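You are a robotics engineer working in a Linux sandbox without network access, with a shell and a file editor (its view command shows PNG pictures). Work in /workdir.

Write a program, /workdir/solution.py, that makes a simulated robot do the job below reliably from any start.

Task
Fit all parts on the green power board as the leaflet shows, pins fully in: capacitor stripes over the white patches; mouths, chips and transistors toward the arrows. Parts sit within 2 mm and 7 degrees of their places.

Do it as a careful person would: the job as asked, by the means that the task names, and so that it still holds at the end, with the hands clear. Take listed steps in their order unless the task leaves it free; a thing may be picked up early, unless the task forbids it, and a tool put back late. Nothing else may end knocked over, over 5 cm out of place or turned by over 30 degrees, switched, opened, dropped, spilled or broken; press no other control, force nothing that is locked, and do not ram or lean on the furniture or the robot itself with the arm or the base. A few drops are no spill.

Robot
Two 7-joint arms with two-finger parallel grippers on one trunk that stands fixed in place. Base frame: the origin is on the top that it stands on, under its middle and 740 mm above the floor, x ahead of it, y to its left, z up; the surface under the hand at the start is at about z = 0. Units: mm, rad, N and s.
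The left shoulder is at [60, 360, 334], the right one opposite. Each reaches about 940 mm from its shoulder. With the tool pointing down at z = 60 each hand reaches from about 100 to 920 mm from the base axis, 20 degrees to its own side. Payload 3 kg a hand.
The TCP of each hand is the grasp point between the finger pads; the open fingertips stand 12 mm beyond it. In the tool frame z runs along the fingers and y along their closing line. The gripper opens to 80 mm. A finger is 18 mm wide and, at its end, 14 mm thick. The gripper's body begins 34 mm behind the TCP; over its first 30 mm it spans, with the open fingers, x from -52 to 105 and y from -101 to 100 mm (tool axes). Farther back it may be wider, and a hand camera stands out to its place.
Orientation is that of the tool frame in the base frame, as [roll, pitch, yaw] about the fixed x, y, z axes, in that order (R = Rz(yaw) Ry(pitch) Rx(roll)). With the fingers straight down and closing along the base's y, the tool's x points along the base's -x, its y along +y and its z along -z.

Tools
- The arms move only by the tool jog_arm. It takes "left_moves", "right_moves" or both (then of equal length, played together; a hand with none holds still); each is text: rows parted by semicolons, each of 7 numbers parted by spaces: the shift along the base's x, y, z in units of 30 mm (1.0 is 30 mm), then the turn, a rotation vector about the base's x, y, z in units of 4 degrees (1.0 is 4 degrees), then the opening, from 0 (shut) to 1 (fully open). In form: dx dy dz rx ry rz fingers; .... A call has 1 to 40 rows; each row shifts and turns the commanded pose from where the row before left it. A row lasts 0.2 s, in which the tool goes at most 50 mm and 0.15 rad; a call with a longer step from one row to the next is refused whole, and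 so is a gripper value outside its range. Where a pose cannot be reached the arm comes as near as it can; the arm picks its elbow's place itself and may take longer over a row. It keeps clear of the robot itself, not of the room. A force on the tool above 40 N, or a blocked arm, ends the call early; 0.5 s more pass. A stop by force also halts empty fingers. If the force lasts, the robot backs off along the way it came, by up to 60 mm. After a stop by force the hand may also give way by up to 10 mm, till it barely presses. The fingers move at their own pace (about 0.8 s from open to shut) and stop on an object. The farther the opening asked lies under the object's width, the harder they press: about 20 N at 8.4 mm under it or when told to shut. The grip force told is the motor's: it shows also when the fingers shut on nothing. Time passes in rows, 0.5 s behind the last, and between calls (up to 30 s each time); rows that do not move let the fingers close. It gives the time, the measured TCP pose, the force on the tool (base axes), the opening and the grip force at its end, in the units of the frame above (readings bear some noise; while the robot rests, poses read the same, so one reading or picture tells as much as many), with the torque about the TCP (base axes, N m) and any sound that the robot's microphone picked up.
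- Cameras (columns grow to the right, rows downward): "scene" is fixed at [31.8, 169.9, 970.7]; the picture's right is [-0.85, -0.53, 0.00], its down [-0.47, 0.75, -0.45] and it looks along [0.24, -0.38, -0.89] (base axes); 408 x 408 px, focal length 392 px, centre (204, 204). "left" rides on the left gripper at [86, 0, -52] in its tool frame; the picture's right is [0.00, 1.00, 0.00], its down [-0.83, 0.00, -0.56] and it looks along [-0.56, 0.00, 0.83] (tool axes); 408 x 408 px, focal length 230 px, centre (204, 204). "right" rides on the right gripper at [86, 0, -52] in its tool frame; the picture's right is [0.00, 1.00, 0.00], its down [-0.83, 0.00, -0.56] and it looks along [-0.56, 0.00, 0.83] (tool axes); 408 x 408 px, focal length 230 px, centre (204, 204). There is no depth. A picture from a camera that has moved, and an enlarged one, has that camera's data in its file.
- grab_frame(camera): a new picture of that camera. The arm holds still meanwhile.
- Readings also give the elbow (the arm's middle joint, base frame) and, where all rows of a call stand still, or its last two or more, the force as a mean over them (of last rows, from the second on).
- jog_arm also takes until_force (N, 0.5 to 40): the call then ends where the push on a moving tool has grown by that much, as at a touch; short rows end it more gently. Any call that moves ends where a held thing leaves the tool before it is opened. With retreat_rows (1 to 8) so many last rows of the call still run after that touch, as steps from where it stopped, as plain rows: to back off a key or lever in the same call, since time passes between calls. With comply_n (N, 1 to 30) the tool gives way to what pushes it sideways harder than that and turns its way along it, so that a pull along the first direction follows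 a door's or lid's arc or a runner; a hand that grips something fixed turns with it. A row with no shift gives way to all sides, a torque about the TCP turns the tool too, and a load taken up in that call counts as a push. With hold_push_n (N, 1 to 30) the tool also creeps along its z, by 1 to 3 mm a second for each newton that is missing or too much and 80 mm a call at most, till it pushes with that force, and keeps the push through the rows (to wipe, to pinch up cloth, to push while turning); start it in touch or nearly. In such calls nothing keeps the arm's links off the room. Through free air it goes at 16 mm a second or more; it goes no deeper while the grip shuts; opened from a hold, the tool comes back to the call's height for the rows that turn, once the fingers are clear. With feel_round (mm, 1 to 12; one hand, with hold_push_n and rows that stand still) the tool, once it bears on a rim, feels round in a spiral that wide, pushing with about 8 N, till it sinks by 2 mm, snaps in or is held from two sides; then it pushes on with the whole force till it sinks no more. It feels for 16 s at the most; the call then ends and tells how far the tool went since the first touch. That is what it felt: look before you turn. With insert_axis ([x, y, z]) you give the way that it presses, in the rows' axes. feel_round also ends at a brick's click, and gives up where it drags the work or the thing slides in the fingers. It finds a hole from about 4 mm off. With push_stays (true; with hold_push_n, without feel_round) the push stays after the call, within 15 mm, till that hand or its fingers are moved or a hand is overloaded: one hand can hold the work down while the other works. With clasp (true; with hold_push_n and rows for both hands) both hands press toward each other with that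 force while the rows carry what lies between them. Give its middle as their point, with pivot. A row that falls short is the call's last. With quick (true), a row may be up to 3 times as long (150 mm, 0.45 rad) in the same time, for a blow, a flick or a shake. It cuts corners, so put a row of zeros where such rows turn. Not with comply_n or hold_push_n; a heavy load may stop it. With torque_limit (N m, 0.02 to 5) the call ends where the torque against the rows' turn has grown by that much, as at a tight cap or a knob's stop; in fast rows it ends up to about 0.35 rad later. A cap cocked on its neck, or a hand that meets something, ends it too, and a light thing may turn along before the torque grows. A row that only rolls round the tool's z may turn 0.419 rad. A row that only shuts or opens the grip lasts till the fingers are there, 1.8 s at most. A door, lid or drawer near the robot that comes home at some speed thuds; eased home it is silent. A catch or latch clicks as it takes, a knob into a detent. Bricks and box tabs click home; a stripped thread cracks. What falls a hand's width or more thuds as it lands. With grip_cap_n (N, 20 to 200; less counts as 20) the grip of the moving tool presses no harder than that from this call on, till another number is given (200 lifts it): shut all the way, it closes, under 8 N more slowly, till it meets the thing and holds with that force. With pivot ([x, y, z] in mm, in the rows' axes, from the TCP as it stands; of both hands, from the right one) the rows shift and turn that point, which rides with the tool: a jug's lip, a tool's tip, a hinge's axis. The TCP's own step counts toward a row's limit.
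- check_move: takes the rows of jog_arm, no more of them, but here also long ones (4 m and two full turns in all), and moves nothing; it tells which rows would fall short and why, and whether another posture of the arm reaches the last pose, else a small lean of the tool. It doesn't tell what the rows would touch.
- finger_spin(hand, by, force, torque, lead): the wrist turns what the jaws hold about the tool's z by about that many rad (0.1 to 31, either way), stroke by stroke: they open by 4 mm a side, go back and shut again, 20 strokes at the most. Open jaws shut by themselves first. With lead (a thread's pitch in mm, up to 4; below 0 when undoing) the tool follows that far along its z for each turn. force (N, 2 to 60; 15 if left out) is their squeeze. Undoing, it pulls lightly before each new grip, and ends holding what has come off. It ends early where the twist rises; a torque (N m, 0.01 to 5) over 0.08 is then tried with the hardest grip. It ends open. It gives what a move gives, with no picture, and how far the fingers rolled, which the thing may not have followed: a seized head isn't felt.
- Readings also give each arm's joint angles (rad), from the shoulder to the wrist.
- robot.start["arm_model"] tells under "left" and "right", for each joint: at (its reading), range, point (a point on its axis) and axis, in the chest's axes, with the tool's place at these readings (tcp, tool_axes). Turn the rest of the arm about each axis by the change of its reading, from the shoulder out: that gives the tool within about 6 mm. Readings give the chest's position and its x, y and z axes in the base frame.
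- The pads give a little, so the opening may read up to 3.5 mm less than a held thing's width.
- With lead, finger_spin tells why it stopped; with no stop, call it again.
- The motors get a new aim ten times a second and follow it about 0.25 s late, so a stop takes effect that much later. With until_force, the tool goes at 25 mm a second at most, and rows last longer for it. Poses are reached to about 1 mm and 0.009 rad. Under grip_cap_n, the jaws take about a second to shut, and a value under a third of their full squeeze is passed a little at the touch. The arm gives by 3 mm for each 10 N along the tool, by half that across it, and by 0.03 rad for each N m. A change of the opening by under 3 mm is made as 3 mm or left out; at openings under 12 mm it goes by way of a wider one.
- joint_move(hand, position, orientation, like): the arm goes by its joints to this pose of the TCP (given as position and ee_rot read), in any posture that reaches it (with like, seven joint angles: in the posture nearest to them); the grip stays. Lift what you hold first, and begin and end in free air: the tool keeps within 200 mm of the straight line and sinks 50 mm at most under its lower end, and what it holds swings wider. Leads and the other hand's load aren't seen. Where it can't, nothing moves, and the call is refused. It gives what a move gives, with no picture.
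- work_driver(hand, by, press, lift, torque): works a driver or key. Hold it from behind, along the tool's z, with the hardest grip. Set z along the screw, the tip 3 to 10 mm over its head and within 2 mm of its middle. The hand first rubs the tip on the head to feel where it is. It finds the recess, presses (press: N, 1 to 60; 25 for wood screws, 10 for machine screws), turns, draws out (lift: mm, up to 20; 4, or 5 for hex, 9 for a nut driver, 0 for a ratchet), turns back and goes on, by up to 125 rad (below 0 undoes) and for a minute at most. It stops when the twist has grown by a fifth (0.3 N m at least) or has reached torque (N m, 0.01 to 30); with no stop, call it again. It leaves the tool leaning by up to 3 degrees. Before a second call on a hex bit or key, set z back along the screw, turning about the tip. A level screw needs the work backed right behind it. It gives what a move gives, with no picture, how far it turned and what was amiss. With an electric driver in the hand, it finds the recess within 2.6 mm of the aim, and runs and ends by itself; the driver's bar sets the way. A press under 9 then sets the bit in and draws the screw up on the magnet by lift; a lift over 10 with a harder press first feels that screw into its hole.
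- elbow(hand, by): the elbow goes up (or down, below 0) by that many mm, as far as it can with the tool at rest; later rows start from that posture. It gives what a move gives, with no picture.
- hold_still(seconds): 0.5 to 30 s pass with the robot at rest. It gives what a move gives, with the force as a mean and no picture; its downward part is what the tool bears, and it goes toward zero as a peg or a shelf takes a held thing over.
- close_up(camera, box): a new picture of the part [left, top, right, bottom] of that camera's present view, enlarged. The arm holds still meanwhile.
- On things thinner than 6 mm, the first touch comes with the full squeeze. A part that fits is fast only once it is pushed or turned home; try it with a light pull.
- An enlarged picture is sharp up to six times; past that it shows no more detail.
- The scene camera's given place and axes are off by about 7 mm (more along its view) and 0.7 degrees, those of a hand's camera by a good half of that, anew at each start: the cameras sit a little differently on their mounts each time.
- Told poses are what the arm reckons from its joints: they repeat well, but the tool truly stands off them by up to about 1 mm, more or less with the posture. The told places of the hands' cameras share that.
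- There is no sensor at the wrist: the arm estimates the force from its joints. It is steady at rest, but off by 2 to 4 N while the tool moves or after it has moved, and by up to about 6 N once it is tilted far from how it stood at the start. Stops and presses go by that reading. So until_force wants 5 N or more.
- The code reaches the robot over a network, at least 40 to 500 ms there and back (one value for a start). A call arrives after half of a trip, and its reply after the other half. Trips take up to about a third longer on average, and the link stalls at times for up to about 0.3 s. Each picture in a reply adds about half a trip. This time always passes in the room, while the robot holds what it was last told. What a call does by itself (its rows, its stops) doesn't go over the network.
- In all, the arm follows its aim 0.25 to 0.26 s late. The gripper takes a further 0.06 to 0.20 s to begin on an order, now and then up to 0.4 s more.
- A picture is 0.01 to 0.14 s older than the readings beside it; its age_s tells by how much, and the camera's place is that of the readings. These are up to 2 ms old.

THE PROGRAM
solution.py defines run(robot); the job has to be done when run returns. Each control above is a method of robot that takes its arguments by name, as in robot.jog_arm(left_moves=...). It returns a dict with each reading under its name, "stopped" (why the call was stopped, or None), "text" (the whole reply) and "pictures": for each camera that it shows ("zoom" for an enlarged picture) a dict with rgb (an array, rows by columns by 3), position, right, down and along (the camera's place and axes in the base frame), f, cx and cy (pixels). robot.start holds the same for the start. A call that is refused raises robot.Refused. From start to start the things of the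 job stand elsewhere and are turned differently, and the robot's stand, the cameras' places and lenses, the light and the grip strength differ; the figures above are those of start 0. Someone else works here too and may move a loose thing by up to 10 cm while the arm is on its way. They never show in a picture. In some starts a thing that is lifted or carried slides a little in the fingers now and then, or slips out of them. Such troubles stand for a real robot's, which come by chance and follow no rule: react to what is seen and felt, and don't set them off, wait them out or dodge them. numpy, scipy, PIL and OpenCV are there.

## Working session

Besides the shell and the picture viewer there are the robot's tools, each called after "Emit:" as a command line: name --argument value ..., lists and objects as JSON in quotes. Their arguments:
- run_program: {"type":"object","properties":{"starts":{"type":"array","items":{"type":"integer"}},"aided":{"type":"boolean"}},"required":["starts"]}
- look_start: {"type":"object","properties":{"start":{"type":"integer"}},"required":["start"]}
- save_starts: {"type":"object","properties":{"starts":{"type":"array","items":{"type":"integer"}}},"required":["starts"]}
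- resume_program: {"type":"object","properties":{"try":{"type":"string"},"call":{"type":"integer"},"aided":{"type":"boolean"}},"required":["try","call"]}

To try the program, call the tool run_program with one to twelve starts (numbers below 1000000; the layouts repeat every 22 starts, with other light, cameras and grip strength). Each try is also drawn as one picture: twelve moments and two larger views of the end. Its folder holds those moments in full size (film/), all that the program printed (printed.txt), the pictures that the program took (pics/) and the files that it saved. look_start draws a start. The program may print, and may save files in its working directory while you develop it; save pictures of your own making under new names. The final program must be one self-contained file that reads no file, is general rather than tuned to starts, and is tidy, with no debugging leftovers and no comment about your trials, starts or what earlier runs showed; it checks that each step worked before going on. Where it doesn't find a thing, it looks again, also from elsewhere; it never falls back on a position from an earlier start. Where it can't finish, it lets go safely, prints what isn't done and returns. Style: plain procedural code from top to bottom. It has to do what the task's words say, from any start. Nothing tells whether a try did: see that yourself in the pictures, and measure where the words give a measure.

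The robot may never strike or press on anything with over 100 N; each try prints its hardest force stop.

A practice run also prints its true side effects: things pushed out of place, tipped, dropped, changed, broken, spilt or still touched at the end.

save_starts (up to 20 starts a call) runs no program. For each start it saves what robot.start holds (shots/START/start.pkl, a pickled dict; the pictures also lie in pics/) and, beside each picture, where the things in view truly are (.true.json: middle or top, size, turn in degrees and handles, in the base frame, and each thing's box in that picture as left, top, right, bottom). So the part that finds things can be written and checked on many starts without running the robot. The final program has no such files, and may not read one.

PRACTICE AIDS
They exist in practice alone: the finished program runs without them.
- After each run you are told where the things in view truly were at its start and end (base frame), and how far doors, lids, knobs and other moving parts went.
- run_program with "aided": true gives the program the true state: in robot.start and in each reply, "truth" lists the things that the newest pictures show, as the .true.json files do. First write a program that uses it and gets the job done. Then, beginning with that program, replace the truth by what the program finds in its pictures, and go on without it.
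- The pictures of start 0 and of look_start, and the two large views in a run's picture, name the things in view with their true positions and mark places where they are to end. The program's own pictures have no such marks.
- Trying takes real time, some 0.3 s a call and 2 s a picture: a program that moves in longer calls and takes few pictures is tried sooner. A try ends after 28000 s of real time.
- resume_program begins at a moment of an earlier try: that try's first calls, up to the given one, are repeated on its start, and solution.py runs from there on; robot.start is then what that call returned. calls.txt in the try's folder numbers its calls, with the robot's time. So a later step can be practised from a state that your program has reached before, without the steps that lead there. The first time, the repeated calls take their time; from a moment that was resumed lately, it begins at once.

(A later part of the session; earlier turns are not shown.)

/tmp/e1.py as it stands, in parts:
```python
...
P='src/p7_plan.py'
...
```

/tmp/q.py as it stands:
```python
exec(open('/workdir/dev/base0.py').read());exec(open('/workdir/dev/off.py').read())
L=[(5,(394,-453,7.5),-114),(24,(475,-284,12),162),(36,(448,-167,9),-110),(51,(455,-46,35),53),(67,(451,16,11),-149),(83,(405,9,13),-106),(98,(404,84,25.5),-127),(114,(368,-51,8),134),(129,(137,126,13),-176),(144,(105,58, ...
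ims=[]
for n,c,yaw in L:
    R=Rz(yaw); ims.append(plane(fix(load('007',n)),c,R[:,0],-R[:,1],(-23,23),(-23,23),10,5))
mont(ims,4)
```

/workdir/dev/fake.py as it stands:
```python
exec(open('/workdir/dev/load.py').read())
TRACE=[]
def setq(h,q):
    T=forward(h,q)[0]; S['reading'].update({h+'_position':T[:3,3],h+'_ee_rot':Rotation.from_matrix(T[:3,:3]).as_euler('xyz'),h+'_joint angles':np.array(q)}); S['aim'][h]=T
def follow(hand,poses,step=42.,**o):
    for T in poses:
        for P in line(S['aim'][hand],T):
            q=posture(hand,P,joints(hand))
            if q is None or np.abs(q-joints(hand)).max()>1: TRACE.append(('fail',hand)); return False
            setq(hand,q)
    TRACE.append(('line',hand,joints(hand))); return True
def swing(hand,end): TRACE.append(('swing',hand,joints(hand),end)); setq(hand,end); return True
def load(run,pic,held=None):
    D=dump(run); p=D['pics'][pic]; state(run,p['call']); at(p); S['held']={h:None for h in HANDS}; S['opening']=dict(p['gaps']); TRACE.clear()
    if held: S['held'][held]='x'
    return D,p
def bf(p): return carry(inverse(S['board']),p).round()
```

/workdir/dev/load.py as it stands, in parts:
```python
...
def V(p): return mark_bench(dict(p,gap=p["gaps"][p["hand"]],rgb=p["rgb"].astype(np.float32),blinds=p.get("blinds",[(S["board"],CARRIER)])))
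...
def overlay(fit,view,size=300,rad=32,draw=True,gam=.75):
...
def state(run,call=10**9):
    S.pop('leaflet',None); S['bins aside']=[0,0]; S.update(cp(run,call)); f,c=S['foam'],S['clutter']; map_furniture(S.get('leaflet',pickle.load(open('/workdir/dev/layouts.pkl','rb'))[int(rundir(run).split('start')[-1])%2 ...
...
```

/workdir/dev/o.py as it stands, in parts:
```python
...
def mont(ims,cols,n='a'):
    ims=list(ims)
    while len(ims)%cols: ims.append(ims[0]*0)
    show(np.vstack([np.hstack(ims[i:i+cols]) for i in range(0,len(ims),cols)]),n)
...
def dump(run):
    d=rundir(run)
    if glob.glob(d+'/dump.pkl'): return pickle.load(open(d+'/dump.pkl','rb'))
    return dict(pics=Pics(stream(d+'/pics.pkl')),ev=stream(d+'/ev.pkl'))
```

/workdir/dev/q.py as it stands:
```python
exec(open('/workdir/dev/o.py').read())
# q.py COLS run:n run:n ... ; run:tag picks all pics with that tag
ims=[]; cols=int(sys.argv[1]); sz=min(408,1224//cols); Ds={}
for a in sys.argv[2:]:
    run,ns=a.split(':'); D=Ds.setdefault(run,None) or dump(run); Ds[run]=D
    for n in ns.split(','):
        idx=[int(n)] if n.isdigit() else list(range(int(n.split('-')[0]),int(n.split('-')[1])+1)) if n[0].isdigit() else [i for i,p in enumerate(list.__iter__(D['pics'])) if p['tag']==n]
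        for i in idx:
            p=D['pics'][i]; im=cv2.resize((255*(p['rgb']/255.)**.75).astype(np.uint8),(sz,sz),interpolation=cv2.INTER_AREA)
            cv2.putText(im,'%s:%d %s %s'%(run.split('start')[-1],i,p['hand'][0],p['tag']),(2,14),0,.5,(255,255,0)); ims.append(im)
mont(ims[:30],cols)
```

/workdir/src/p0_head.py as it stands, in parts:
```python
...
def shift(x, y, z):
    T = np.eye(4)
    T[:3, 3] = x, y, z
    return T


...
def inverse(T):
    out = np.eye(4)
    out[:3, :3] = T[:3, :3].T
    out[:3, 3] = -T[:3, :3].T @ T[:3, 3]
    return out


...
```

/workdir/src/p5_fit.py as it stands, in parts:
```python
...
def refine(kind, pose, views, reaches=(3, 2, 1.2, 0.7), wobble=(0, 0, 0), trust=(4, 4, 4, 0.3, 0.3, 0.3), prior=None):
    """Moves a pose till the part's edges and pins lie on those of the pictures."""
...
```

```bash
cd /workdir; python3 dev/l.py 033_start71:1:0:70 033_start72:1:0:24 033_start87:2:0:24 033_start71:9:0:50
```

```text
## 033_start71:1:0:70 46
102 ===== 1 film capacitor | 106 EX <422 -528 5 t90 s227 c0.99 e0.84 p0.97> p29 | 106 G {r move w26+10 c4.2 z12 sl90 cl90} | 110 LA <422 -529 6 t92 s452 c0.96 e0.72 p0.96> p30 | 110 G {r move w26+10 c4.2 z12 sl90 cl90} | 113 TH T g18.3/25.2 N39 | 122 PD | 125 EX <200 -81 5 t90 s226 c0.99 e0.85 p0.94> p31 | 125 G {l HO w26+10 c2.2 z-2 sl90 cl-90} | 130 LA <199 -80 6 t90 s452 c0.96 e0.72 p0.94> p32 | 130 G {l HO w26+10 c2.2 z-2 sl90 cl-90} | 133 TH T g25.2/36.0 N39 | 141 MH [33 34] {l HO w26+10 c2.2 z-3 sl91 cl-91} | 144 TH T g25.2/10.2 N39 | 146 hand_over {r seat w11 c0.6 z20 sl0 cl-0} g34.2/10.2 N39 p33 | 154 MH [35 36 37] {r seat w11 c0.6 z19 sl0 cl0} | 267 peck F | 268 set_in 1 F p38 | 278 MH [40 41 42] {r seat w11 c0.6 z20 sl1 cl1} | 377 peck F | 378 set_in 1 F p43 | 388 MH [45 46 47]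 {r seat w11 c0.6 z24 sl1 cl-0} | 640 peck F | 641 set_in 1 F p48 | 643 STOP joint_move put_down  (right hand): LOST;  [230. 360. 438.] [ 484. -422. 134.] | 643 travel right (540 -280 74) F | 645 PD | 654 EX <493 -439 5 t90 s226 c0.99 e0.85 p0.94> p53 | 654 G {r move w26+10 c4.3 z8 sl100 cl90} | 658 LA <492 -438 5 t91 s445 c0.96 e0.73 p0.94> p54 | 658 G {r move w26+10 c4.2 z8 sl100 cl90} | 661 TH T g60/25.2 N39 | 670 PD | 673 EX <521 20 5 t90 s226 c0.99 e0.84 p0.95> p55 | 673 G {l HO w26+10 c1.9 z-4 sl100 cl-90} | 679 LA <520 20 6 t90 s439 c0.95 e0.71 p0.92> p56 | 679 G {l HO w26+10 c1.7 z-1 sl100 cl-90} | 682 TH T g25.2/36.0 N39 | 689 MH [57 58] {l HO w26+10 c1.7 z-2 sl101 cl-90} | 692 TH T g25.2/10.5 N39 | 694 hand_over {r seat w11 c0.5 z15 sl0 cl-0} g34.2/10.5 N39 p57 | 702 MH [59 60 61] {r seat w11 c0.5 z14 sl0 cl-0} | 724 peck T | 727 set_in 1 T p62 | 728 sits 1 65 T | 728 CONFIRM 1 T truth None ?
## 033_start72:1:0:24 26
84 ===== 1 film capacitor | 87 EX <496 88 6 t91 s216 c1.00 e0.76 p0.84> p27 | 87 G {r moveR w30+10 c8.2 z14 sl114 cl89} | 94 LA <499 90 7 t96 s414 c0.94 e0.68 p0.77> p28 | 94 G {r moveR w29+10 c7.5 z17 sl111 cl-92} | 100 LA <497 87 6 t97 s379 c0.90 e0.58 p0.83> p29 | 100 G {r moveR w29+10 c6.7 z16 sl111 cl-92} | 104 TH T g34.2/25.8 N43 | 113 PD | 115 EX <440 -160 5 t91 s224 c0.99 e0.84 p0.91> p30 | 115 G {r HO w26+10 c1.2 z-1 sl100 cl90} | 120 LA <440 -159 6 t91 s445 c0.95 e0.76 p0.92> p31 | 120 G {r HO w26+10 c1.2 z-1 sl100 cl90} | 123 TH T g34.2/25.0 N42 | 130 MH [32 33] {r HO w26+10 c1.2 z-0 sl99 cl90} | 133 TH T g10.3/25.0 N43 | 135 hand_over {l seat w11 c0 z17 sl0 cl-0} g10.3/34.0 N43 p32 | 143 MH [34 35 36] {l seat w11 c0 z17 sl1 cl-0} | 244 peck F | 245 set_in 1 F p37 | 256 MH [39 40 41] {l seat w11 c0 z22 sl0 cl-0} | 269 peck T | 272 set_in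 1 T p42 | 273 sits 1 45 T
## 033_start87:2:0:24 24
148 ===== 2 film capacitor | 151 EX <336 359 5 t90 s197 c0.99 e0.66 p0.52> p40 | 151 G {r moveR w30+10 c3.8 z14 sl105 cl91} | 154 LA <336 358 7 t99 s360 c0.82 e0.54 p0.72> p41 | 154 G {r moveR w31+10 c3.5 z13 sl113 cl92} | 158 TH T g60.1/25.3 N36 | 166 PD | 169 EX <402 61 5 t90 s227 c0.99 e0.85 p0.96> p42 | 169 G {r HO w26+10 c1.0 z6 sl110 cl-90} | 172 LA <401 61 5 t91 s436 c0.95 e0.75 p0.94> p43 | 172 G {r HO w26+10 c1.0 z6 sl110 cl-90} | 175 TH T g60.1/25.0 N36 | 183 MH [44 45] {r HO w26+10 c1.0 z5 sl110 cl-90} | 186 TH T g10.4/25.0 N36 | 188 hand_over {l seat w11 c0 z15 sl0 cl-0} g10.3/34.0 N36 p44 | 199 MH [46 47 48] {l seat w11 c0 z15 sl1 cl1} | 299 peck F | 300 set_in 2 F p49 | 311 MH [51 52 53] {l seat w11 c0 z18 sl1 cl1} | 325 peck T | 328 set_in 2 T p54 | 329 sits 2 57 T | 329 CONFIRM 2 T truth None ? | 329 RESULT 2 T 240s EX2 put_down1 inspect2 peck2
## 033_start71:9:0:50 63
1502 ===== 9 small capacitor | 1504 EX <347 -20 8 t90 s150 c0.88 e0.47 p0.90> p184 | 1504 G {l moveR w19+6 c3.5 z19 sl90 cl-161} | 1509 LA <347 -20 8 t97 s294 c0.83 e0.54 p0.74> p185 | 1509 G {l moveR w19+6 c3.5 z19 sl97 cl-9} | 1513 TH T g14.7/20.4 N39 | 1522 PD | 1525 EX <198 -81 8 t90 s138 c0.83 e0.35 p0.98> p186 | 1525 G {l HO w16+10 c3.4 z2 sl75 cl-15} | 1528 LA <200 -82 8 t89 s266 c0.80 e0.31 p0.94> p187 | 1528 G {l move w16+10 c4.4 z15 sl75 cl180} | 1532 TH T g14.7/20.4 N39 | 1538 PD | 1541 EX <200 -80 8 t90 s142 c0.85 e0.37 p0.97> p188 | 1541 G {l HO w16+10 c3.4 z2 sl75 cl-15} | 1544 LA <201 -81 8 t89 s268 c0.81 e0.30 p0.95> p189 | 1544 G {l move w16+10 c4.4 z15 sl75 cl180} | 1548 TH T g14.7/20.4 N39 | 1554 PD | 1557 EX <200 -81 8 t90 s141 c0.85 e0.36 p0.97> p190 | 1557 G {l HO w16+10 c3.4 z2 sl75 cl-15} | 1560 LA <200 -81 8 t89 s275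 c0.81 e0.34 p0.95> p191 | 1560 G {l move w16+10 c4.4 z15 sl75 cl180} | 1564 TH T g14.7/20.4 N39 | 1570 PD | 1573 EX <199 -81 8 t90 s145 c0.85 e0.41 p0.98> p192 | 1573 G {l move w16+10 c4.4 z15 sl75 cl-165} | 1576 LA <200 -81 8 t93 s276 c0.80 e0.36 p0.96> p193 | 1576 G {l move w16+10 c4.5 z12 sl90 cl180} | 1580 TH T g14.7/20.4 N38 | 1589 PD | 1592 EX <520 19 8 t90 s135 c0.83 e0.31 p0.98> p194 | 1592 G {l moveR w18+10 c2.0 z12 sl90 cl-170} | 1596 LA <520 19 8 t89 s273 c0.81 e0.39 p0.85> p195 | 1596 G {l moveR w17+10 c2.0 z13 sl89 cl-172} | 1600 TH T g14.7/20.4 N39 | 1606 PD cpu10 | 1609 EX <520 19 8 t90 s139 c0.84 e0.34 p0.98> p196 | 1609 G {l HO w16+10 c3.3 z0 sl90 cl-15} | 1614 LA <520 20 8 t89 s268 c0.80 e0.37 p0.87> p197 | 1614 G {l moveR w16+10 c2.1 z13 sl89 cl-3} | 1618 TH T g14.7/20.4 N39 | 1627 PD | 1630 EX <200 -80 8 t90 s140 c0.87 e0.37 p0.86> p198 | 1630 G {l move w16+10 c4.2 z12 sl90 cl15} | 1634 LA <201 -80 8 t88 s246 c0.72 e0.42 p0.95> p199 | 1634 G {l move w16+10 c4.4 z12 sl90 cl15} | 1637 TH T g14.7/20.4 N39 | 1645 PD | 1647 EX <521 21 8 t90 s137 c0.85 e0.32 p0.97> p200
```

```bash
cd /workdir; python3 dev/l.py 033_start86:16:0:110 | sed -E 's/[0-9]+ EX <[^>]*> None p[0-9]+( cpu[0-9]+)? \| //g'; OMP_NUM_THREADS=1 python3 dev/q.py 5 033_start81:235-239,243-246 033_start71:149 
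```

```text
## 033_start86:16:0:110 78
1013 ===== 16 large capacitor | 1074 survey None p237 | 1077 EX <268 332 26 t0 s184 c0.81 e0.61 p00> p245 cpu9 | 1077 G {r pryR w25+10 c-1.9 0.7 1.3 15.4 sl15 cl-120} | 1081 LA <268 331 26 t0 s488 c0.85 e0.59 p00> p246 | 1081 G {r pryR w25+10 c-1.9 0.7 1.3 15.4 sl15 cl-120} | 1085 TH T g59.5/24.0 N31 | 1086 pry None g59.5/24.0 N32 | 1090 foam_follows F F[ 0 2 -1] p247 | 1098 PD | 1101 EX <440 1 18 t1 s187 c0.95 e0.49 p00> p249 | 1101 G {l seat w25+10 c0.1 z15 sl0 cl-45} | 1106 LA <440 0 17 t0 s392 c0.69 e0.52 p00> p250 | 1106 G {l seat w25+10 c0.1 z15 sl0 cl-45} | 1109 TH T g24.3/35.2 N31 | 1121 MH [251 252 253] {l seat w25+10 c0.1 z10 sl1 cl-47} | 1121 seatable None | 1130 PD | 1133 EX <440 -1 18 t0 s180 c0.95 e0.45 p00> p254 | 1133 G {l seat w25+10 c0.1 z15 sl0 cl-45} | 1136 LA <441 0 17 t1 s339 c0.58 e0.50 p00> p255 | 1136 G {l seat w25+10 c0.1 z15 sl0 cl-45} | 1139 TH T g24.0/60.2 N31 | 1151 MH [256 257 258] {l seat w25+10 c0.1 z5 sl18 cl-37} | 1151 seatable None | 1159 PD | 1161 EX <440 60 18 t0 s179 c0.97 e0.43 p00> p259 | 1161 G {l seat w25+10 c0.1 z15 sl0 cl-45} | 1165 LA <440 60 17 t0 s316 c0.54 e0.48 p00> p260 | 1165 G {l seat w25+10 c0.1 z15 sl0 cl-45} | 1168 STOP jog_arm take_hold  in row 1 (left hand): the force on the tool passed its limit at 40 N (the readings are from | 1168 TH T g24.3/60.2 N31 | 1179 MH [261 262 263] {l seat w25+10 c0.1 z7 sl25 cl-54} | 1179 seatable None | 1187 PD | 1222 EX <441 47 18 t0 s170 c0.93 e0.41 p00> p279 | 1222 G {l seat w25+10 c0.1 z22 sl0 cl-150} | 1226 LA <440 52 21 t20 s442 c0.69 e0.51 p00> p280 | 1226 G {l seat w25+10 c0.9 z29 sl12 cl-150} | 1229 TH T g24.0/60.2 N31 | 1241 MH [281 282 283] {l seat w25+10 c0.9 z30 sl12 cl-149} | 1255 peck T | 1258 set_in 16 T p284 | 1259 sits 16 287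 T | 1259 CONFIRM 16 T truth None ? | 1259 RESULT 16 T 730s EX37 pry1 put_down4 inspect4 survey1 STOP1
```

View /workdir/v/a.png

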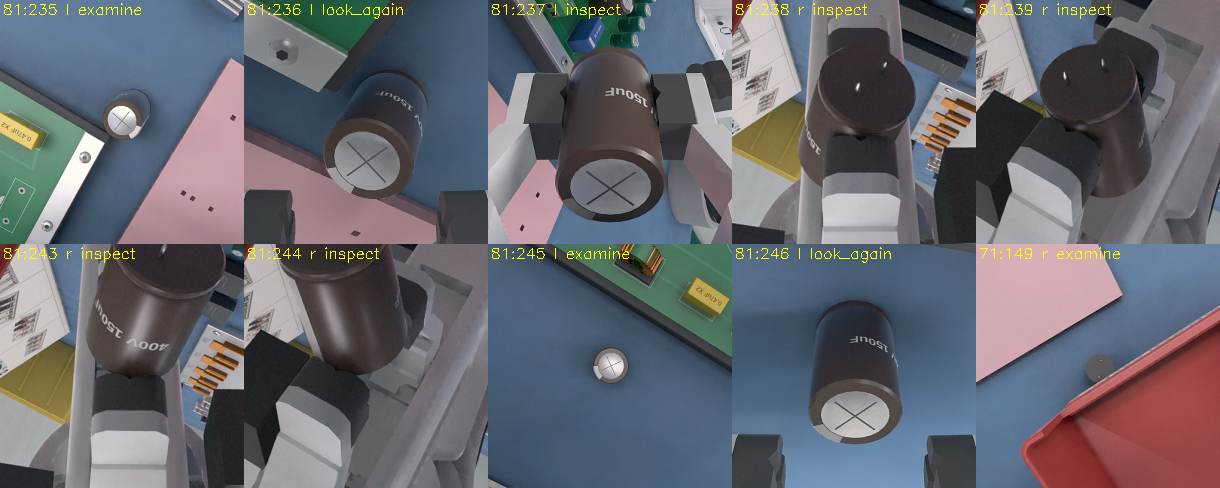

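```bash
cd /workdir; sed -n 150,185p runs/033_start72/calls.txt | cut -c1-230; cat dev/t12.py | head -30
```

```text
150 286.2 s jog_arm
151 287.1 s jog_arm
152 287.9 s jog_arm
153 290.0 s jog_arm
154 290.8 s jog_arm
155 291.9 s jog_arm
156 292.7 s jog_arm
157 293.6 s jog_arm
158 295.6 s jog_arm
159 296.4 s jog_arm
160 297.3 s jog_arm
161 298.1 s jog_arm
162 299.0 s jog_arm
163 301.2 s jog_arm
164 302.1 s jog_arm
165 302.9 s jog_arm
166 304.5 s jog_arm
167 306.5 s jog_arm
168 307.4 s jog_arm
169 308.2 s jog_arm
170 309.2 s jog_arm
171 310.0 s jog_arm
172 311.6 s jog_arm
173 313.5 s jog_arm
174 314.4 s jog_arm
175 315.2 s jog_arm
176 316.1 s jog_arm
177 316.9 s jog_arm
178 318.5 s jog_arm
179 320.9 s jog_arm
180 321.7 s jog_arm
181 322.6 s jog_arm
182 323.4 s jog_arm
183 324.3 s jog_arm
184 326.3 s jog_arm
185 327.1 s jog_arm
exec(open('/workdir/dev/fake.py').read())
for run in sorted(glob.glob('runs/%s_*'%sys.argv[1])):
    run=run.split('/')[-1]; D=dump(run); state(run); out=[]; last=None
    for e in D['ev']:
        if e[0]=='measure_held': last=e[2]
        if e[0]=='peck': out.append('%s%d%s'%(e[1][0][0],max(1,round((e[4]-e[3]-1)/4.3)),'' if e[2] else 'F'))
    print(run[-2:],' '.join(out))
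```

```bash
cd /workdir; f(){ awk -v a=$2 -v b=$3 '$1>=a && $1<=b' runs/033_start$1/log.txt | grep -E "follow|own_fit|has_sl" | sed -E 's/^ *([0-9]+) +[0-9]+ +follow . False M/\1 M/; s/ +/ /g; s/off //; s/^ *[0-9]+ [0-9]+ //' | cut -c1-70 | tr '\n' '|'; echo; echo; }; f 72 143 272; f 87 199 240; f 81 1244 1300; f 71 154 200;  f 71 278 310; f 79 130 200
```

```text
own_fit -> <film ca 1 0 7 t179 s107 c0.83 e0.72 p0.67> |own_fit -> <film ca 1 0 7 t179 s74 c0.69 e0.50 p0.00> |has_slipped -> False p38-38 |153 M0.17 6 [ 0.3 -0.8 5.6] F [-0.8, -0.5, 2.0] |158 M0.28 6 [0.2 0.5 5.7] F [-0.9, -0.3, 1.7] |163 M0.13 6 [-0.5 -1.6 5.6] F [-0.3, -4.9, 0.8] |166 M0.25 6 [ 0.5 1.8 10.1] F [-1.3, -1.1, 1.2] |167 M0.27 9 [-0.2 -0.5 10.1] F [-1.6, -0.4, 1.2] |172 M0.41 6 [ 2. 0.8 10. ] F [1.3, -0.3, 1.6] |173 M0.28 9 [-1.2 0.1 10.1] F [-1.2, -0.1, 1.9] |178 M0.32 6 [-1. -0.2 9.5] F [-0.4, 0.9, 0.4] |179 M0.17 9 [ 0.1 -0.5 5.5] F [-1.5, 0.6, 1.5] |184 M0.30 6 [0.1 0. 5.7] F [-1.2, 0.2, 0.7] |189 M0.28 6 [-1.4 0.1 5.7] F [-3.9, -1.3, 1.1] |194 M0.29 6 [ 1.9 -0.3 10.1] F [-1.2, -0.2, 1.6] |195 M0.14 9 [-0.5 -0.1 10.1] F [-0.7, 0.1, 1.6] |200 M0.36 6 [-0.2 -0.4 9.9] F [-0.8, 0.5, 2.1] |201 M0.20 9 [0.8 0.4 9.9] F [-1.0, -0.1, 1.5] |206 M0.27 6 [-0.5 0.6 10. ] F [-0.7, 0.7, 2.1] |207 M0.18 9 [ 0.3 -0.7 9.9] F [-1.1, 0.8, 1.3] |212 M0.21 6 [-0. 0.4 10.1] F [-0.9, 0.1, 0.7] |213 M0.13 9 [ 0. -0.3 10.1] F [-0.6, 0.1, 0.8] |217 M0.18 6 [-0.1 0.6 9.9] F [-0.7, -0.1, 0.9] |218 M0.22 9 [ 0.3 -0.7 9.8] F [-1.1, 0.0, 0.3] |223 M0.21 6 [-1.1 0.2 10.1] F [-1.7, 0.1, 1.3] |224 M0.20 9 [ 1.1 -0.1 10. ] F [-1.4, -0.3, 1.2] |229 M0.33 6 [-0.7 0.1 9.9] F [-1.6, -0.3, 0.8] |230 M0.47 9 [ 0.4 -0.3 10. ] F [-1.4, -0.1, 0.6] |233 M0.48 6 [-0.1 0.1 10. ] F [-1.5, -0.1, 0.8] |234 M0.44 9 [ 0.4 -0.1 10.1] F [-1.6,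 -0.1, 0.0] |239 M0.42 6 [0.1 2. 5.8] F [-1.4, 4.0, 2.0] |244 M0.24 6 [-1.6 0.4 5.7] F [-4.0, 4.3, 2.3] |own_fit -> <film ca 2 -0 13 t180 s64 c0.37 e0.65 p0.63> |own_fit -> <film ca 2 -0 13 t180 s97 c0.75 e0.72 p0.22> |has_slipped -> False p43-43 |269 M0.22 6 [0.4 0. 3.2] F [-1.2, -0.6, 0.4] |own_fit -> <film ca 2 -0 13 t180 s91 c0.67 e0.71 p0.00> |has_slipped -> False p44-44 |

own_fit -> <film ca -0 -0 5 t179 s115 c0.95 e0.74 p0.55> |own_fit -> <film ca -0 -0 6 t179 s73 c0.70 e0.49 p0.00> |has_slipped -> False p50-50 |211 M0.37 6 [-0.2 0. 5.7] F [1.9, 0.6, 1.6] |216 M0.27 6 [-1.8 0.4 5.9] F [-1.4, 1.3, 1.3] |221 M0.42 6 [-0.8 -1.4 5.6] F [2.7, -1.6, 1.0] |226 M0.16 6 [0.9 0.1 5.8] F [1.2, 0.3, 2.5] |230 M0.38 6 [0.1 0.6 5.9] F [4.4, 0.9, 1.3] |235 M0.38 6 [-0.6 1.4 5.9] F [3.2, 4.2, 1.6] |240 M0.36 6 [-1.4 1.9 5.8] F [2.1, 1.7, 0.8] |

own_fit -> <large c 1 -0 -1 t168 s293 c0.84 e0.72 p0.00> |own_fit -> <large c 1 0 -1 t168 s241 c0.62 e0.72 p0.00> |has_slipped -> False p241-241 |1256 M0.23 [ 0. -0.2 7.5] F [-3.7, 6.7, 22.6] |1257 M0.19 [ 0. -0.1 7.5] F [-2.6, 1.0, 2.9] |1258 M0.18 6 [ 0. 0. 16.5] F [-2.8, 1.2, 3.4] |1259 M0.28 9 [ 0. 0. 16.5] F [-2.9, 0.3, 3.6] |1260 M0.21 [ 0.1 -0.1 7.4] F [-5.7, 6.9, 22.5] |1261 M0.25 [-0.6 -0.5 7.4] F [-2.6, 1.2, 2.9] |1264 M0.28 6 [-0.6 -0.7 16.5] F [-2.1, 1.1, 3.1] |1265 M0.11 9 [ 0. 0.3 16.5] F [-1.5, 1.0, 3.4] |1266 M0.14 [ 0. -0.3 7.4] F [-4.2, 7.1, 21.9] |1267 M0.18 [ 0.3 -1.3 7.4] F [-4.5, 2.7, 6.0] |1270 M0.23 6 [ 0.2 -0.4 16.6] F [-1.4, -0.1, 3.0] |1271 M0.11 9 [ 0. -0.1 16.6] F [-1.8, 0.1, 2.2] |1272 M0.15 [ 0.1 -0.2 7.5] F [-2.8, 3.7, 19.9] |1273 M0.18 [ 1.1 -0.8 7.5] F [-2.4, 0.1, 2.6] |1276 M0.30 6 [-0.2 -0.5 16.4] F [-1.5, 0.2, 2.8] |1277 M0.16 9 [ 0.2 -0.1 16.4] F [-2.1, 0.5, 3.4] |1278 M0.20 [ 0.6 -0.1 7.4] F [-2.6,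 3.9, 20.9] |1279 M0.24 [ 1. -0.6 7.4] F [-1.4, 2.1, 3.7] |1282 M0.23 6 [ 0.5 -0.7 16.5] F [-1.5, 1.8, 2.8] |1283 M0.29 9 [ 0. -0.1 16.5] F [-0.8, 1.9, 2.9] |1284 M0.30 [ 0.1 -0.1 7.5] F [-1.7, 5.9, 19.8] |1285 M0.25 [-0. 0.1 8. ] F [-2.6, 0.6, 3.5] |1286 M0.18 6 [ 0. 0. 16.6] F [-1.6, 1.1, 3.6] |1287 M0.14 9 [ 0. 0. 16.6] F [-1.9, 1.3, 3.2] |1288 M0.13 [ 0.1 -0.1 7.5] F [-4.7, 7.7, 21.6] |1289 M0.09 [-0.7 0.1 7.5] F [-1.1, 2.3, 4.1] |1292 M0.10 6 [ 0.7 0.3 16.5] F [-0.5, 1.8, 1.5] |1293 M0.19 9 [ 0. 0. 16.5] F [-1.9, 1.4, 2.8] |1294 M0.26 [ 0. -0.1 7.4] F [-5.3, 8.0, 22.1] |1295 M0.25 [-0.8 -0.7 7.5] F [-3.7, 2.9, 5.0] |1298 M0.20 6 [-1.2 -0.7 16.5] F [-2.6, 0.5, 2.7] |1299 M0.17 9 [ 0. 0.2 16.5] F [-2.6, 1.4, 3.4] |1300 M0.17 [ 0. -0.2 7.4] F [-8.4, 6.2, 22.0] |

own_fit -> <film ca 1 -0 9 t180 s112 c0.82 e0.76 p0.95> |own_fit -> <film ca 1 -0 10 t179 s92 c0.74 e0.66 p0.23> |has_slipped -> False p39-39 |166 M0.39 6 [ 0.4 -0.4 9.3] F [2.4, 0.0, -0.2] |167 M0.32 9 [0.2 0.1 9.3] F [2.0, -0.5, 0.0] |172 M0.31 6 [-0.5 0.6 9.2] F [1.2, 0.0, 0.0] |173 M0.11 9 [ 0.2 -0.2 9.2] F [1.2, -0.3, 0.5] |178 M0.28 6 [-0.3 0.1 4.6] F [1.6, -0.5, 0.3] |179 M0.18 9 [ 0.2 -0.2 4.7] F [0.6, -0.1, 0.9] |184 M0.13 6 [ 0.4 -0.6 4.7] F [1.7, -0.2, 0.1] |185 M0.16 9 [0. 0.5 4.7] F [1.7, -0.1, 0.6] |190 M0.22 6 [-0.4 -0.2 9. ] F [0.4, -0.1, 1.1] |191 M0.30 9 [0.1 0. 9. ] F [0.4, -0.5, 1.9] |196 M0.15 6 [0.4 0. 9. ] F [0.2, 0.4, 1.8] |197 M0.15 9 [-0.2 -0.3 9. ] F [0.7, 0.3, 1.8] |

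own_fit -> <film ca 1 -0 11 t179 s107 c0.78 e0.73 p0.92> |own_fit -> <film ca 1 -0 11 t179 s72 c0.65 e0.51 p0.00> |has_slipped -> False p44-44 |288 M0.18 6 [0.1 0.2 5.9] F [1.6, 0.6, 0.5] |292 M0.16 6 [-0.6 0.3 5.9] F [0.6, 1.4, 1.1] |296 M0.25 6 [ 0.5 -0.5 5.8] F [1.5, 0.2, 1.5] |301 M0.40 6 [ 1.2 -0.1 5.7] F [2.7, 0.5, 1.2] |306 M0.22 6 [1.2 0.8 5.9] F [4.1, 2.2, 0.7] |
```

```bash
cd /workdir; cat > dev/t15.py <<'E'
exec(open('/workdir/dev/fake.py').read())
cv2.setNumThreads(1)
def heldviews(D,e):
    hand=e[1][1]['hand']; vs=[]
    for v in e[1][2]:
        p=D['pics'][v['n']]; vs.append(dict(V(p),**{k:v[k] for k in('camera','blinds','slack','up')}))
    return vs
if __name__=='__main__' and len(sys.argv)>1 and ':' in sys.argv[1]:
  ims=[]
  for a in sys.argv[1:]:
    run,call=a.split(':'); D=dump(run); state(run,int(call)); e=min([e for e in D['ev'] if e[0]=='measure_held'],key=lambda e:abs(e[4]-int(call)))
    kind,grip=e[1][:2]; vs=heldviews(D,e); r=e[2] or grip; P=inverse(r['pose'])
    f=refine(kind,P,vs,(1,0.7),trust=(3,1,3,.1,.3,.3)); ims+=[overlay(f,v,300,26) for v in vs]+[np.zeros((300,300,3),np.uint8)]*(3-len(vs))
    print(a,'guess',grip['pose'][:3,3].round(1),'got',r['pose'][:3,3].round(1))
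    for dz in (-6,-4,-2,0,2,4,6):
        g=refine(kind,P@shift(0,0,dz),vs,trust=(3,1,3,.1,.3,.3)); print('  ',dz,inverse(g['pose'])[:3,3].round(1),'s%.0f e%.2f p%.2f w%s'%(g['score'],g['edges'],g['pins'],g['wobble'].round(1)))
  mont(ims,3)
E
OMP_NUM_THREADS=1 python3 dev/t15.py 033_start72:143 033_start87:199 033_start71:154; cp v/a.png v/b.png; OMP_NUM_THREADS=1 python3 dev/q.py 4 033_start81:232,234,240,241; python3 - <<'E'
import cv2,numpy as np
a=cv2.imread('/workdir/v/a.png'); b=cv2.imread('/workdir/v/b.png'); a=cv2.resize(a,(900,225)); cv2.imwrite('/workdir/v/a.png',np.vstack([b,a]))
E
```

```text
033_start72:143 guess [-0.   0.  17.5] got [ 0.7  0.  17. ]
   -6 [ 0.7  0.  17.9] s361 e0.54 p0.67 w[-0.6 -0.8 -0.8]
   -4 [ 0.7  0.  17. ] s360 e0.55 p0.65 w[-0.6 -0.6 -0.3]
   -2 [ 0.7  0.  17. ] s360 e0.55 p0.65 w[-0.6 -0.6 -0.3]
   0 [ 0.7  0.  17. ] s359 e0.55 p0.65 w[-0.6 -0.6 -0.2]
   2 [ 0.7  0.  16.9] s357 e0.55 p0.64 w[-0.6 -0.6 -0.2]
   4 [ 0.7  0.  16.9] s358 e0.55 p0.65 w[-0.6 -0.6 -0.2]
   6 [ 0.5  0.  14. ] s307 e0.53 p0.45 w[-0.6  0.   1.5]
033_start87:199 guess [-0.  0. 15.] got [-0.3  0.2 15.3]
   -6 [-0.4  0.2 15.6] s384 e0.55 p0.72 w[-0.3 -0.7 -0.1]
   -4 [-0.4  0.2 15.4] s388 e0.56 p0.72 w[-0.4 -0.5  0. ]
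   -2 [-0.4  0.2 15.3] s389 e0.56 p0.72 w[-0.4 -0.5  0. ]
   0 [-0.3  0.2 15.3] s389 e0.56 p0.72 w[-0.4 -0.5  0.1]
   2 [-0.3  0.2 15.2] s388 e0.56 p0.72 w[-0.4 -0.5  0.1]
   4 [-0.3  0.2 15.1] s385 e0.56 p0.72 w[-0.4 -0.5  0.1]
   6 [-0.4  0.2 12.8] s336 e0.53 p0.56 w[-0.8  0.6  1.1]
033_start71:154 guess [-0.  0. 20.] got [ 0.6  0.2 19.4]
   -6 [ 0.6  0.1 19.5] s451 e0.66 p0.83 w[-0.5  1.1  0.5]
   -4 [ 0.6  0.1 19.5] s451 e0.66 p0.83 w[-0.5  1.   0.5]
   -2 [ 0.6  0.1 19.4] s450 e0.66 p0.83 w[-0.5  1.   0.5]
   0 [ 0.6  0.1 19.4] s450 e0.66 p0.83 w[-0.5  1.   0.5]
   2 [ 0.6  0.1 19.4] s450 e0.66 p0.83 w[-0.5  1.   0.5]
   4 [ 0.6  0.2 19.4] s450 e0.66 p0.83 w[-0.5  1.   0.6]
   6 [ 0.1 -0.4 14.5] s225 e0.32 p0.02 w[-0.4  0.2  0.2]
```

View /workdir/v/a.png

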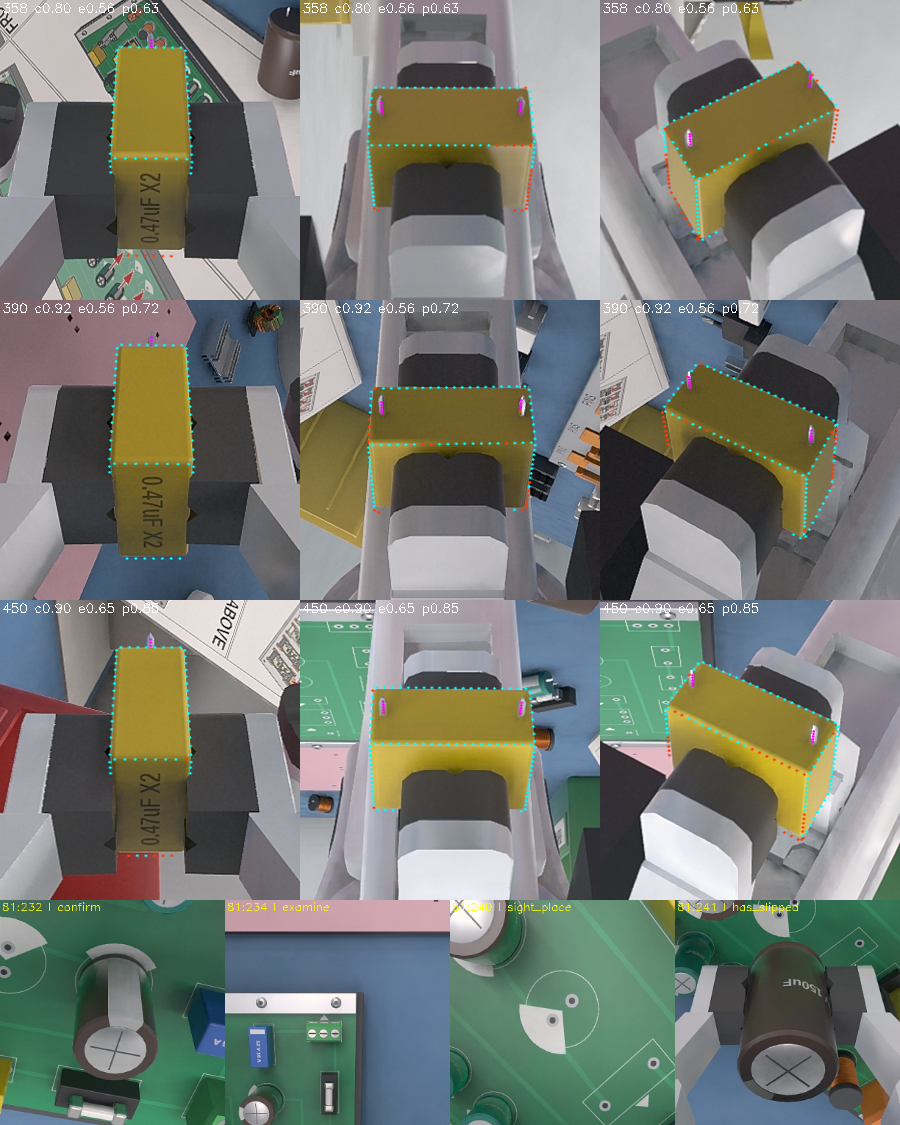

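```bash
cd /workdir; cat > dev/t16.py <<'E'
exec(open('/workdir/dev/fake.py').read())
cv2.setNumThreads(1)
def hv(D,v): return dict(V(D['pics'][v['n']]),**{k:v[k] for k in('camera','blinds','slack','up')})
if __name__=='__main__' and ':' in sys.argv[1]:
  ims=[]
  for a in sys.argv[1:]:
    run,call=a.split(':'); D=dump(run); state(run,int(call)); E=[e for e in D['ev'] if e[0]=='own_fit' and e[4]>=int(call)][:2]
    for e in E:
        v=hv(D,e[1][2]); ims.append(overlay(e[2],v,300,26))
  mont(ims,4)
E
OMP_NUM_THREADS=1 python3 dev/t16.py 033_start72:143 033_start81:1244 033_start87:199 033_start71:154
```

```text
(no output)
```

View /workdir/v/a.png

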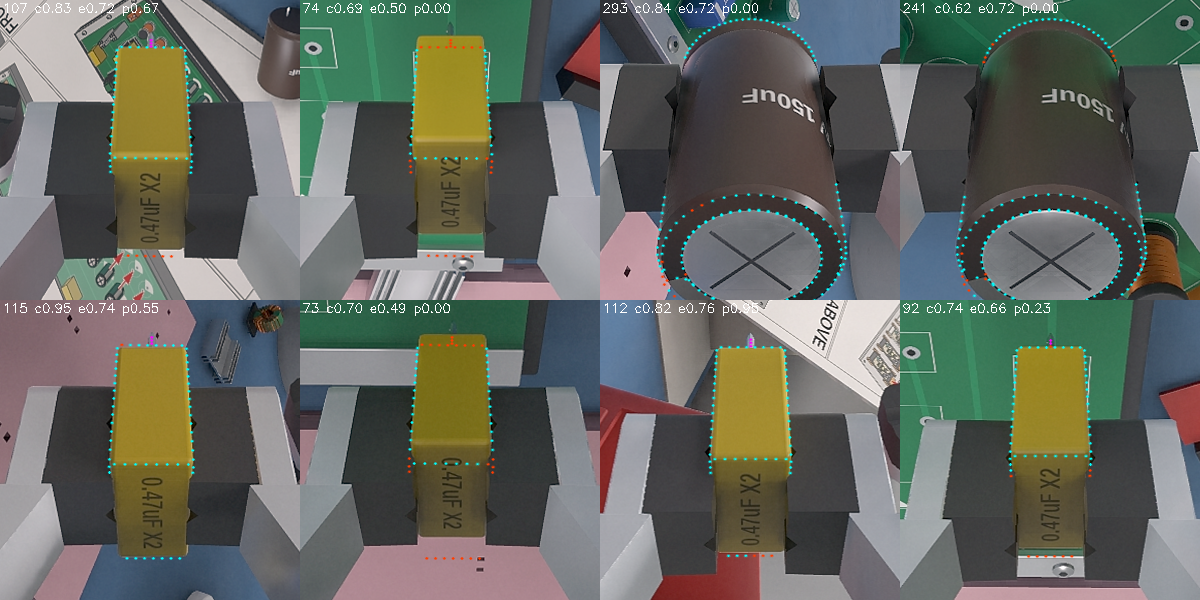

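```bash
cd /workdir; python3 dev/l.py 033_start81:16:34:22;  OMP_NUM_THREADS=1 python3 dev/q.py 5 033_start86:249-253,255-258,260 033_start81:247-249,251,252; grep -n "large capacitor" -A4 src/p1b_models.py | head -30; grep -n "corners" src/p1b_models.py
```

```text
## 033_start81:16:34:22 136
1403 MH [247 248 249] {l seat w25+10 c0.2 z14 sl6 cl-39} | 1403 seatable None | 1412 PD | 1415 EX <440 1 18 t0 s199 c0.96 e0.56 p00> p250 | 1415 G {l seat w25+10 c0.1 z15 sl0 cl-45} | 1418 LA <442 2 17 t1 s328 c0.51 e0.53 p00> p251 | 1418 G {l seat w25+10 c0.1 z15 sl0 cl-45} | 1421 TH T g24.0/59.8 N36 | 1433 MH [252 253 254] {l seat w25+10 c0.1 z5 sl16 cl-41} | 1433 seatable None | 1441 PD | 1443 EX <440 0 18 t1 s189 c0.96 e0.50 p00> p255 | 1443 G {l seat w25+10 c0.1 z15 sl0 cl-45} | 1446 LA <440 0 17 t0 s327 c0.51 e0.53 p00> p256 | 1446 G {l seat w25+10 c0.1 z15 sl0 cl-45} | 1449 STOP jog_arm take_hold  in row 1 (left hand): the force on the tool passed its limit at 40 N (the readings are from | 1449 TH T g24.2/59.8 N36 | 1461 MH [257 258 259] {l seat w25+10 c0.1 z10 sl2 cl-45} | 1461 seatable None | 1470 PD | 1472 EX <440 0 18 t2 s185 c0.93 e0.50 p00> p260 | 1472 G {l seat w25+10 c0.1 z15 sl0 cl-45}
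76:    "large capacitor": capacitor("sleeve", 12.5, 36),
77-    "heat sink": [block("mirror", (-16, 16), (-1, 1), (0, 36)), block("black", (-5, 5), (-5.5, -1), (6, 22))]
78-    + [block("mirror", (x - 0.55, x + 0.55), (-6.5, 6.5), (0, 36)) for x in (-16.45, -12.7, -8.85, 8.85, 12.7, 16.45)],
79-}
80-
--
163:    "ring choke": [("copper", 30)], "large capacitor": [("brown", 90), ("silver", 180)], "heat sink": [("silver", 200)],
164-}
40:    """The outline of a rectangle with these half sides and round corners."""
83:    """The planes (normal, offset) of a convex solid, and the corners that lie on each."""
93:def face_points(corners, normal, spacing):
97:    flat = (corners - corners[0]) @ axes.T
102:    return corners[0] + grid @ axes, outline.volume / max(len(grid), 1)
138:        for plane, corners in zip(planes, on):
139:            grid, area = face_points(points[corners], plane[:3], 1.0)
151:                corners=np.vstack(solids + [tips]), middle=np.array([0, 0, skin[:, 2].max() / 2]),
```

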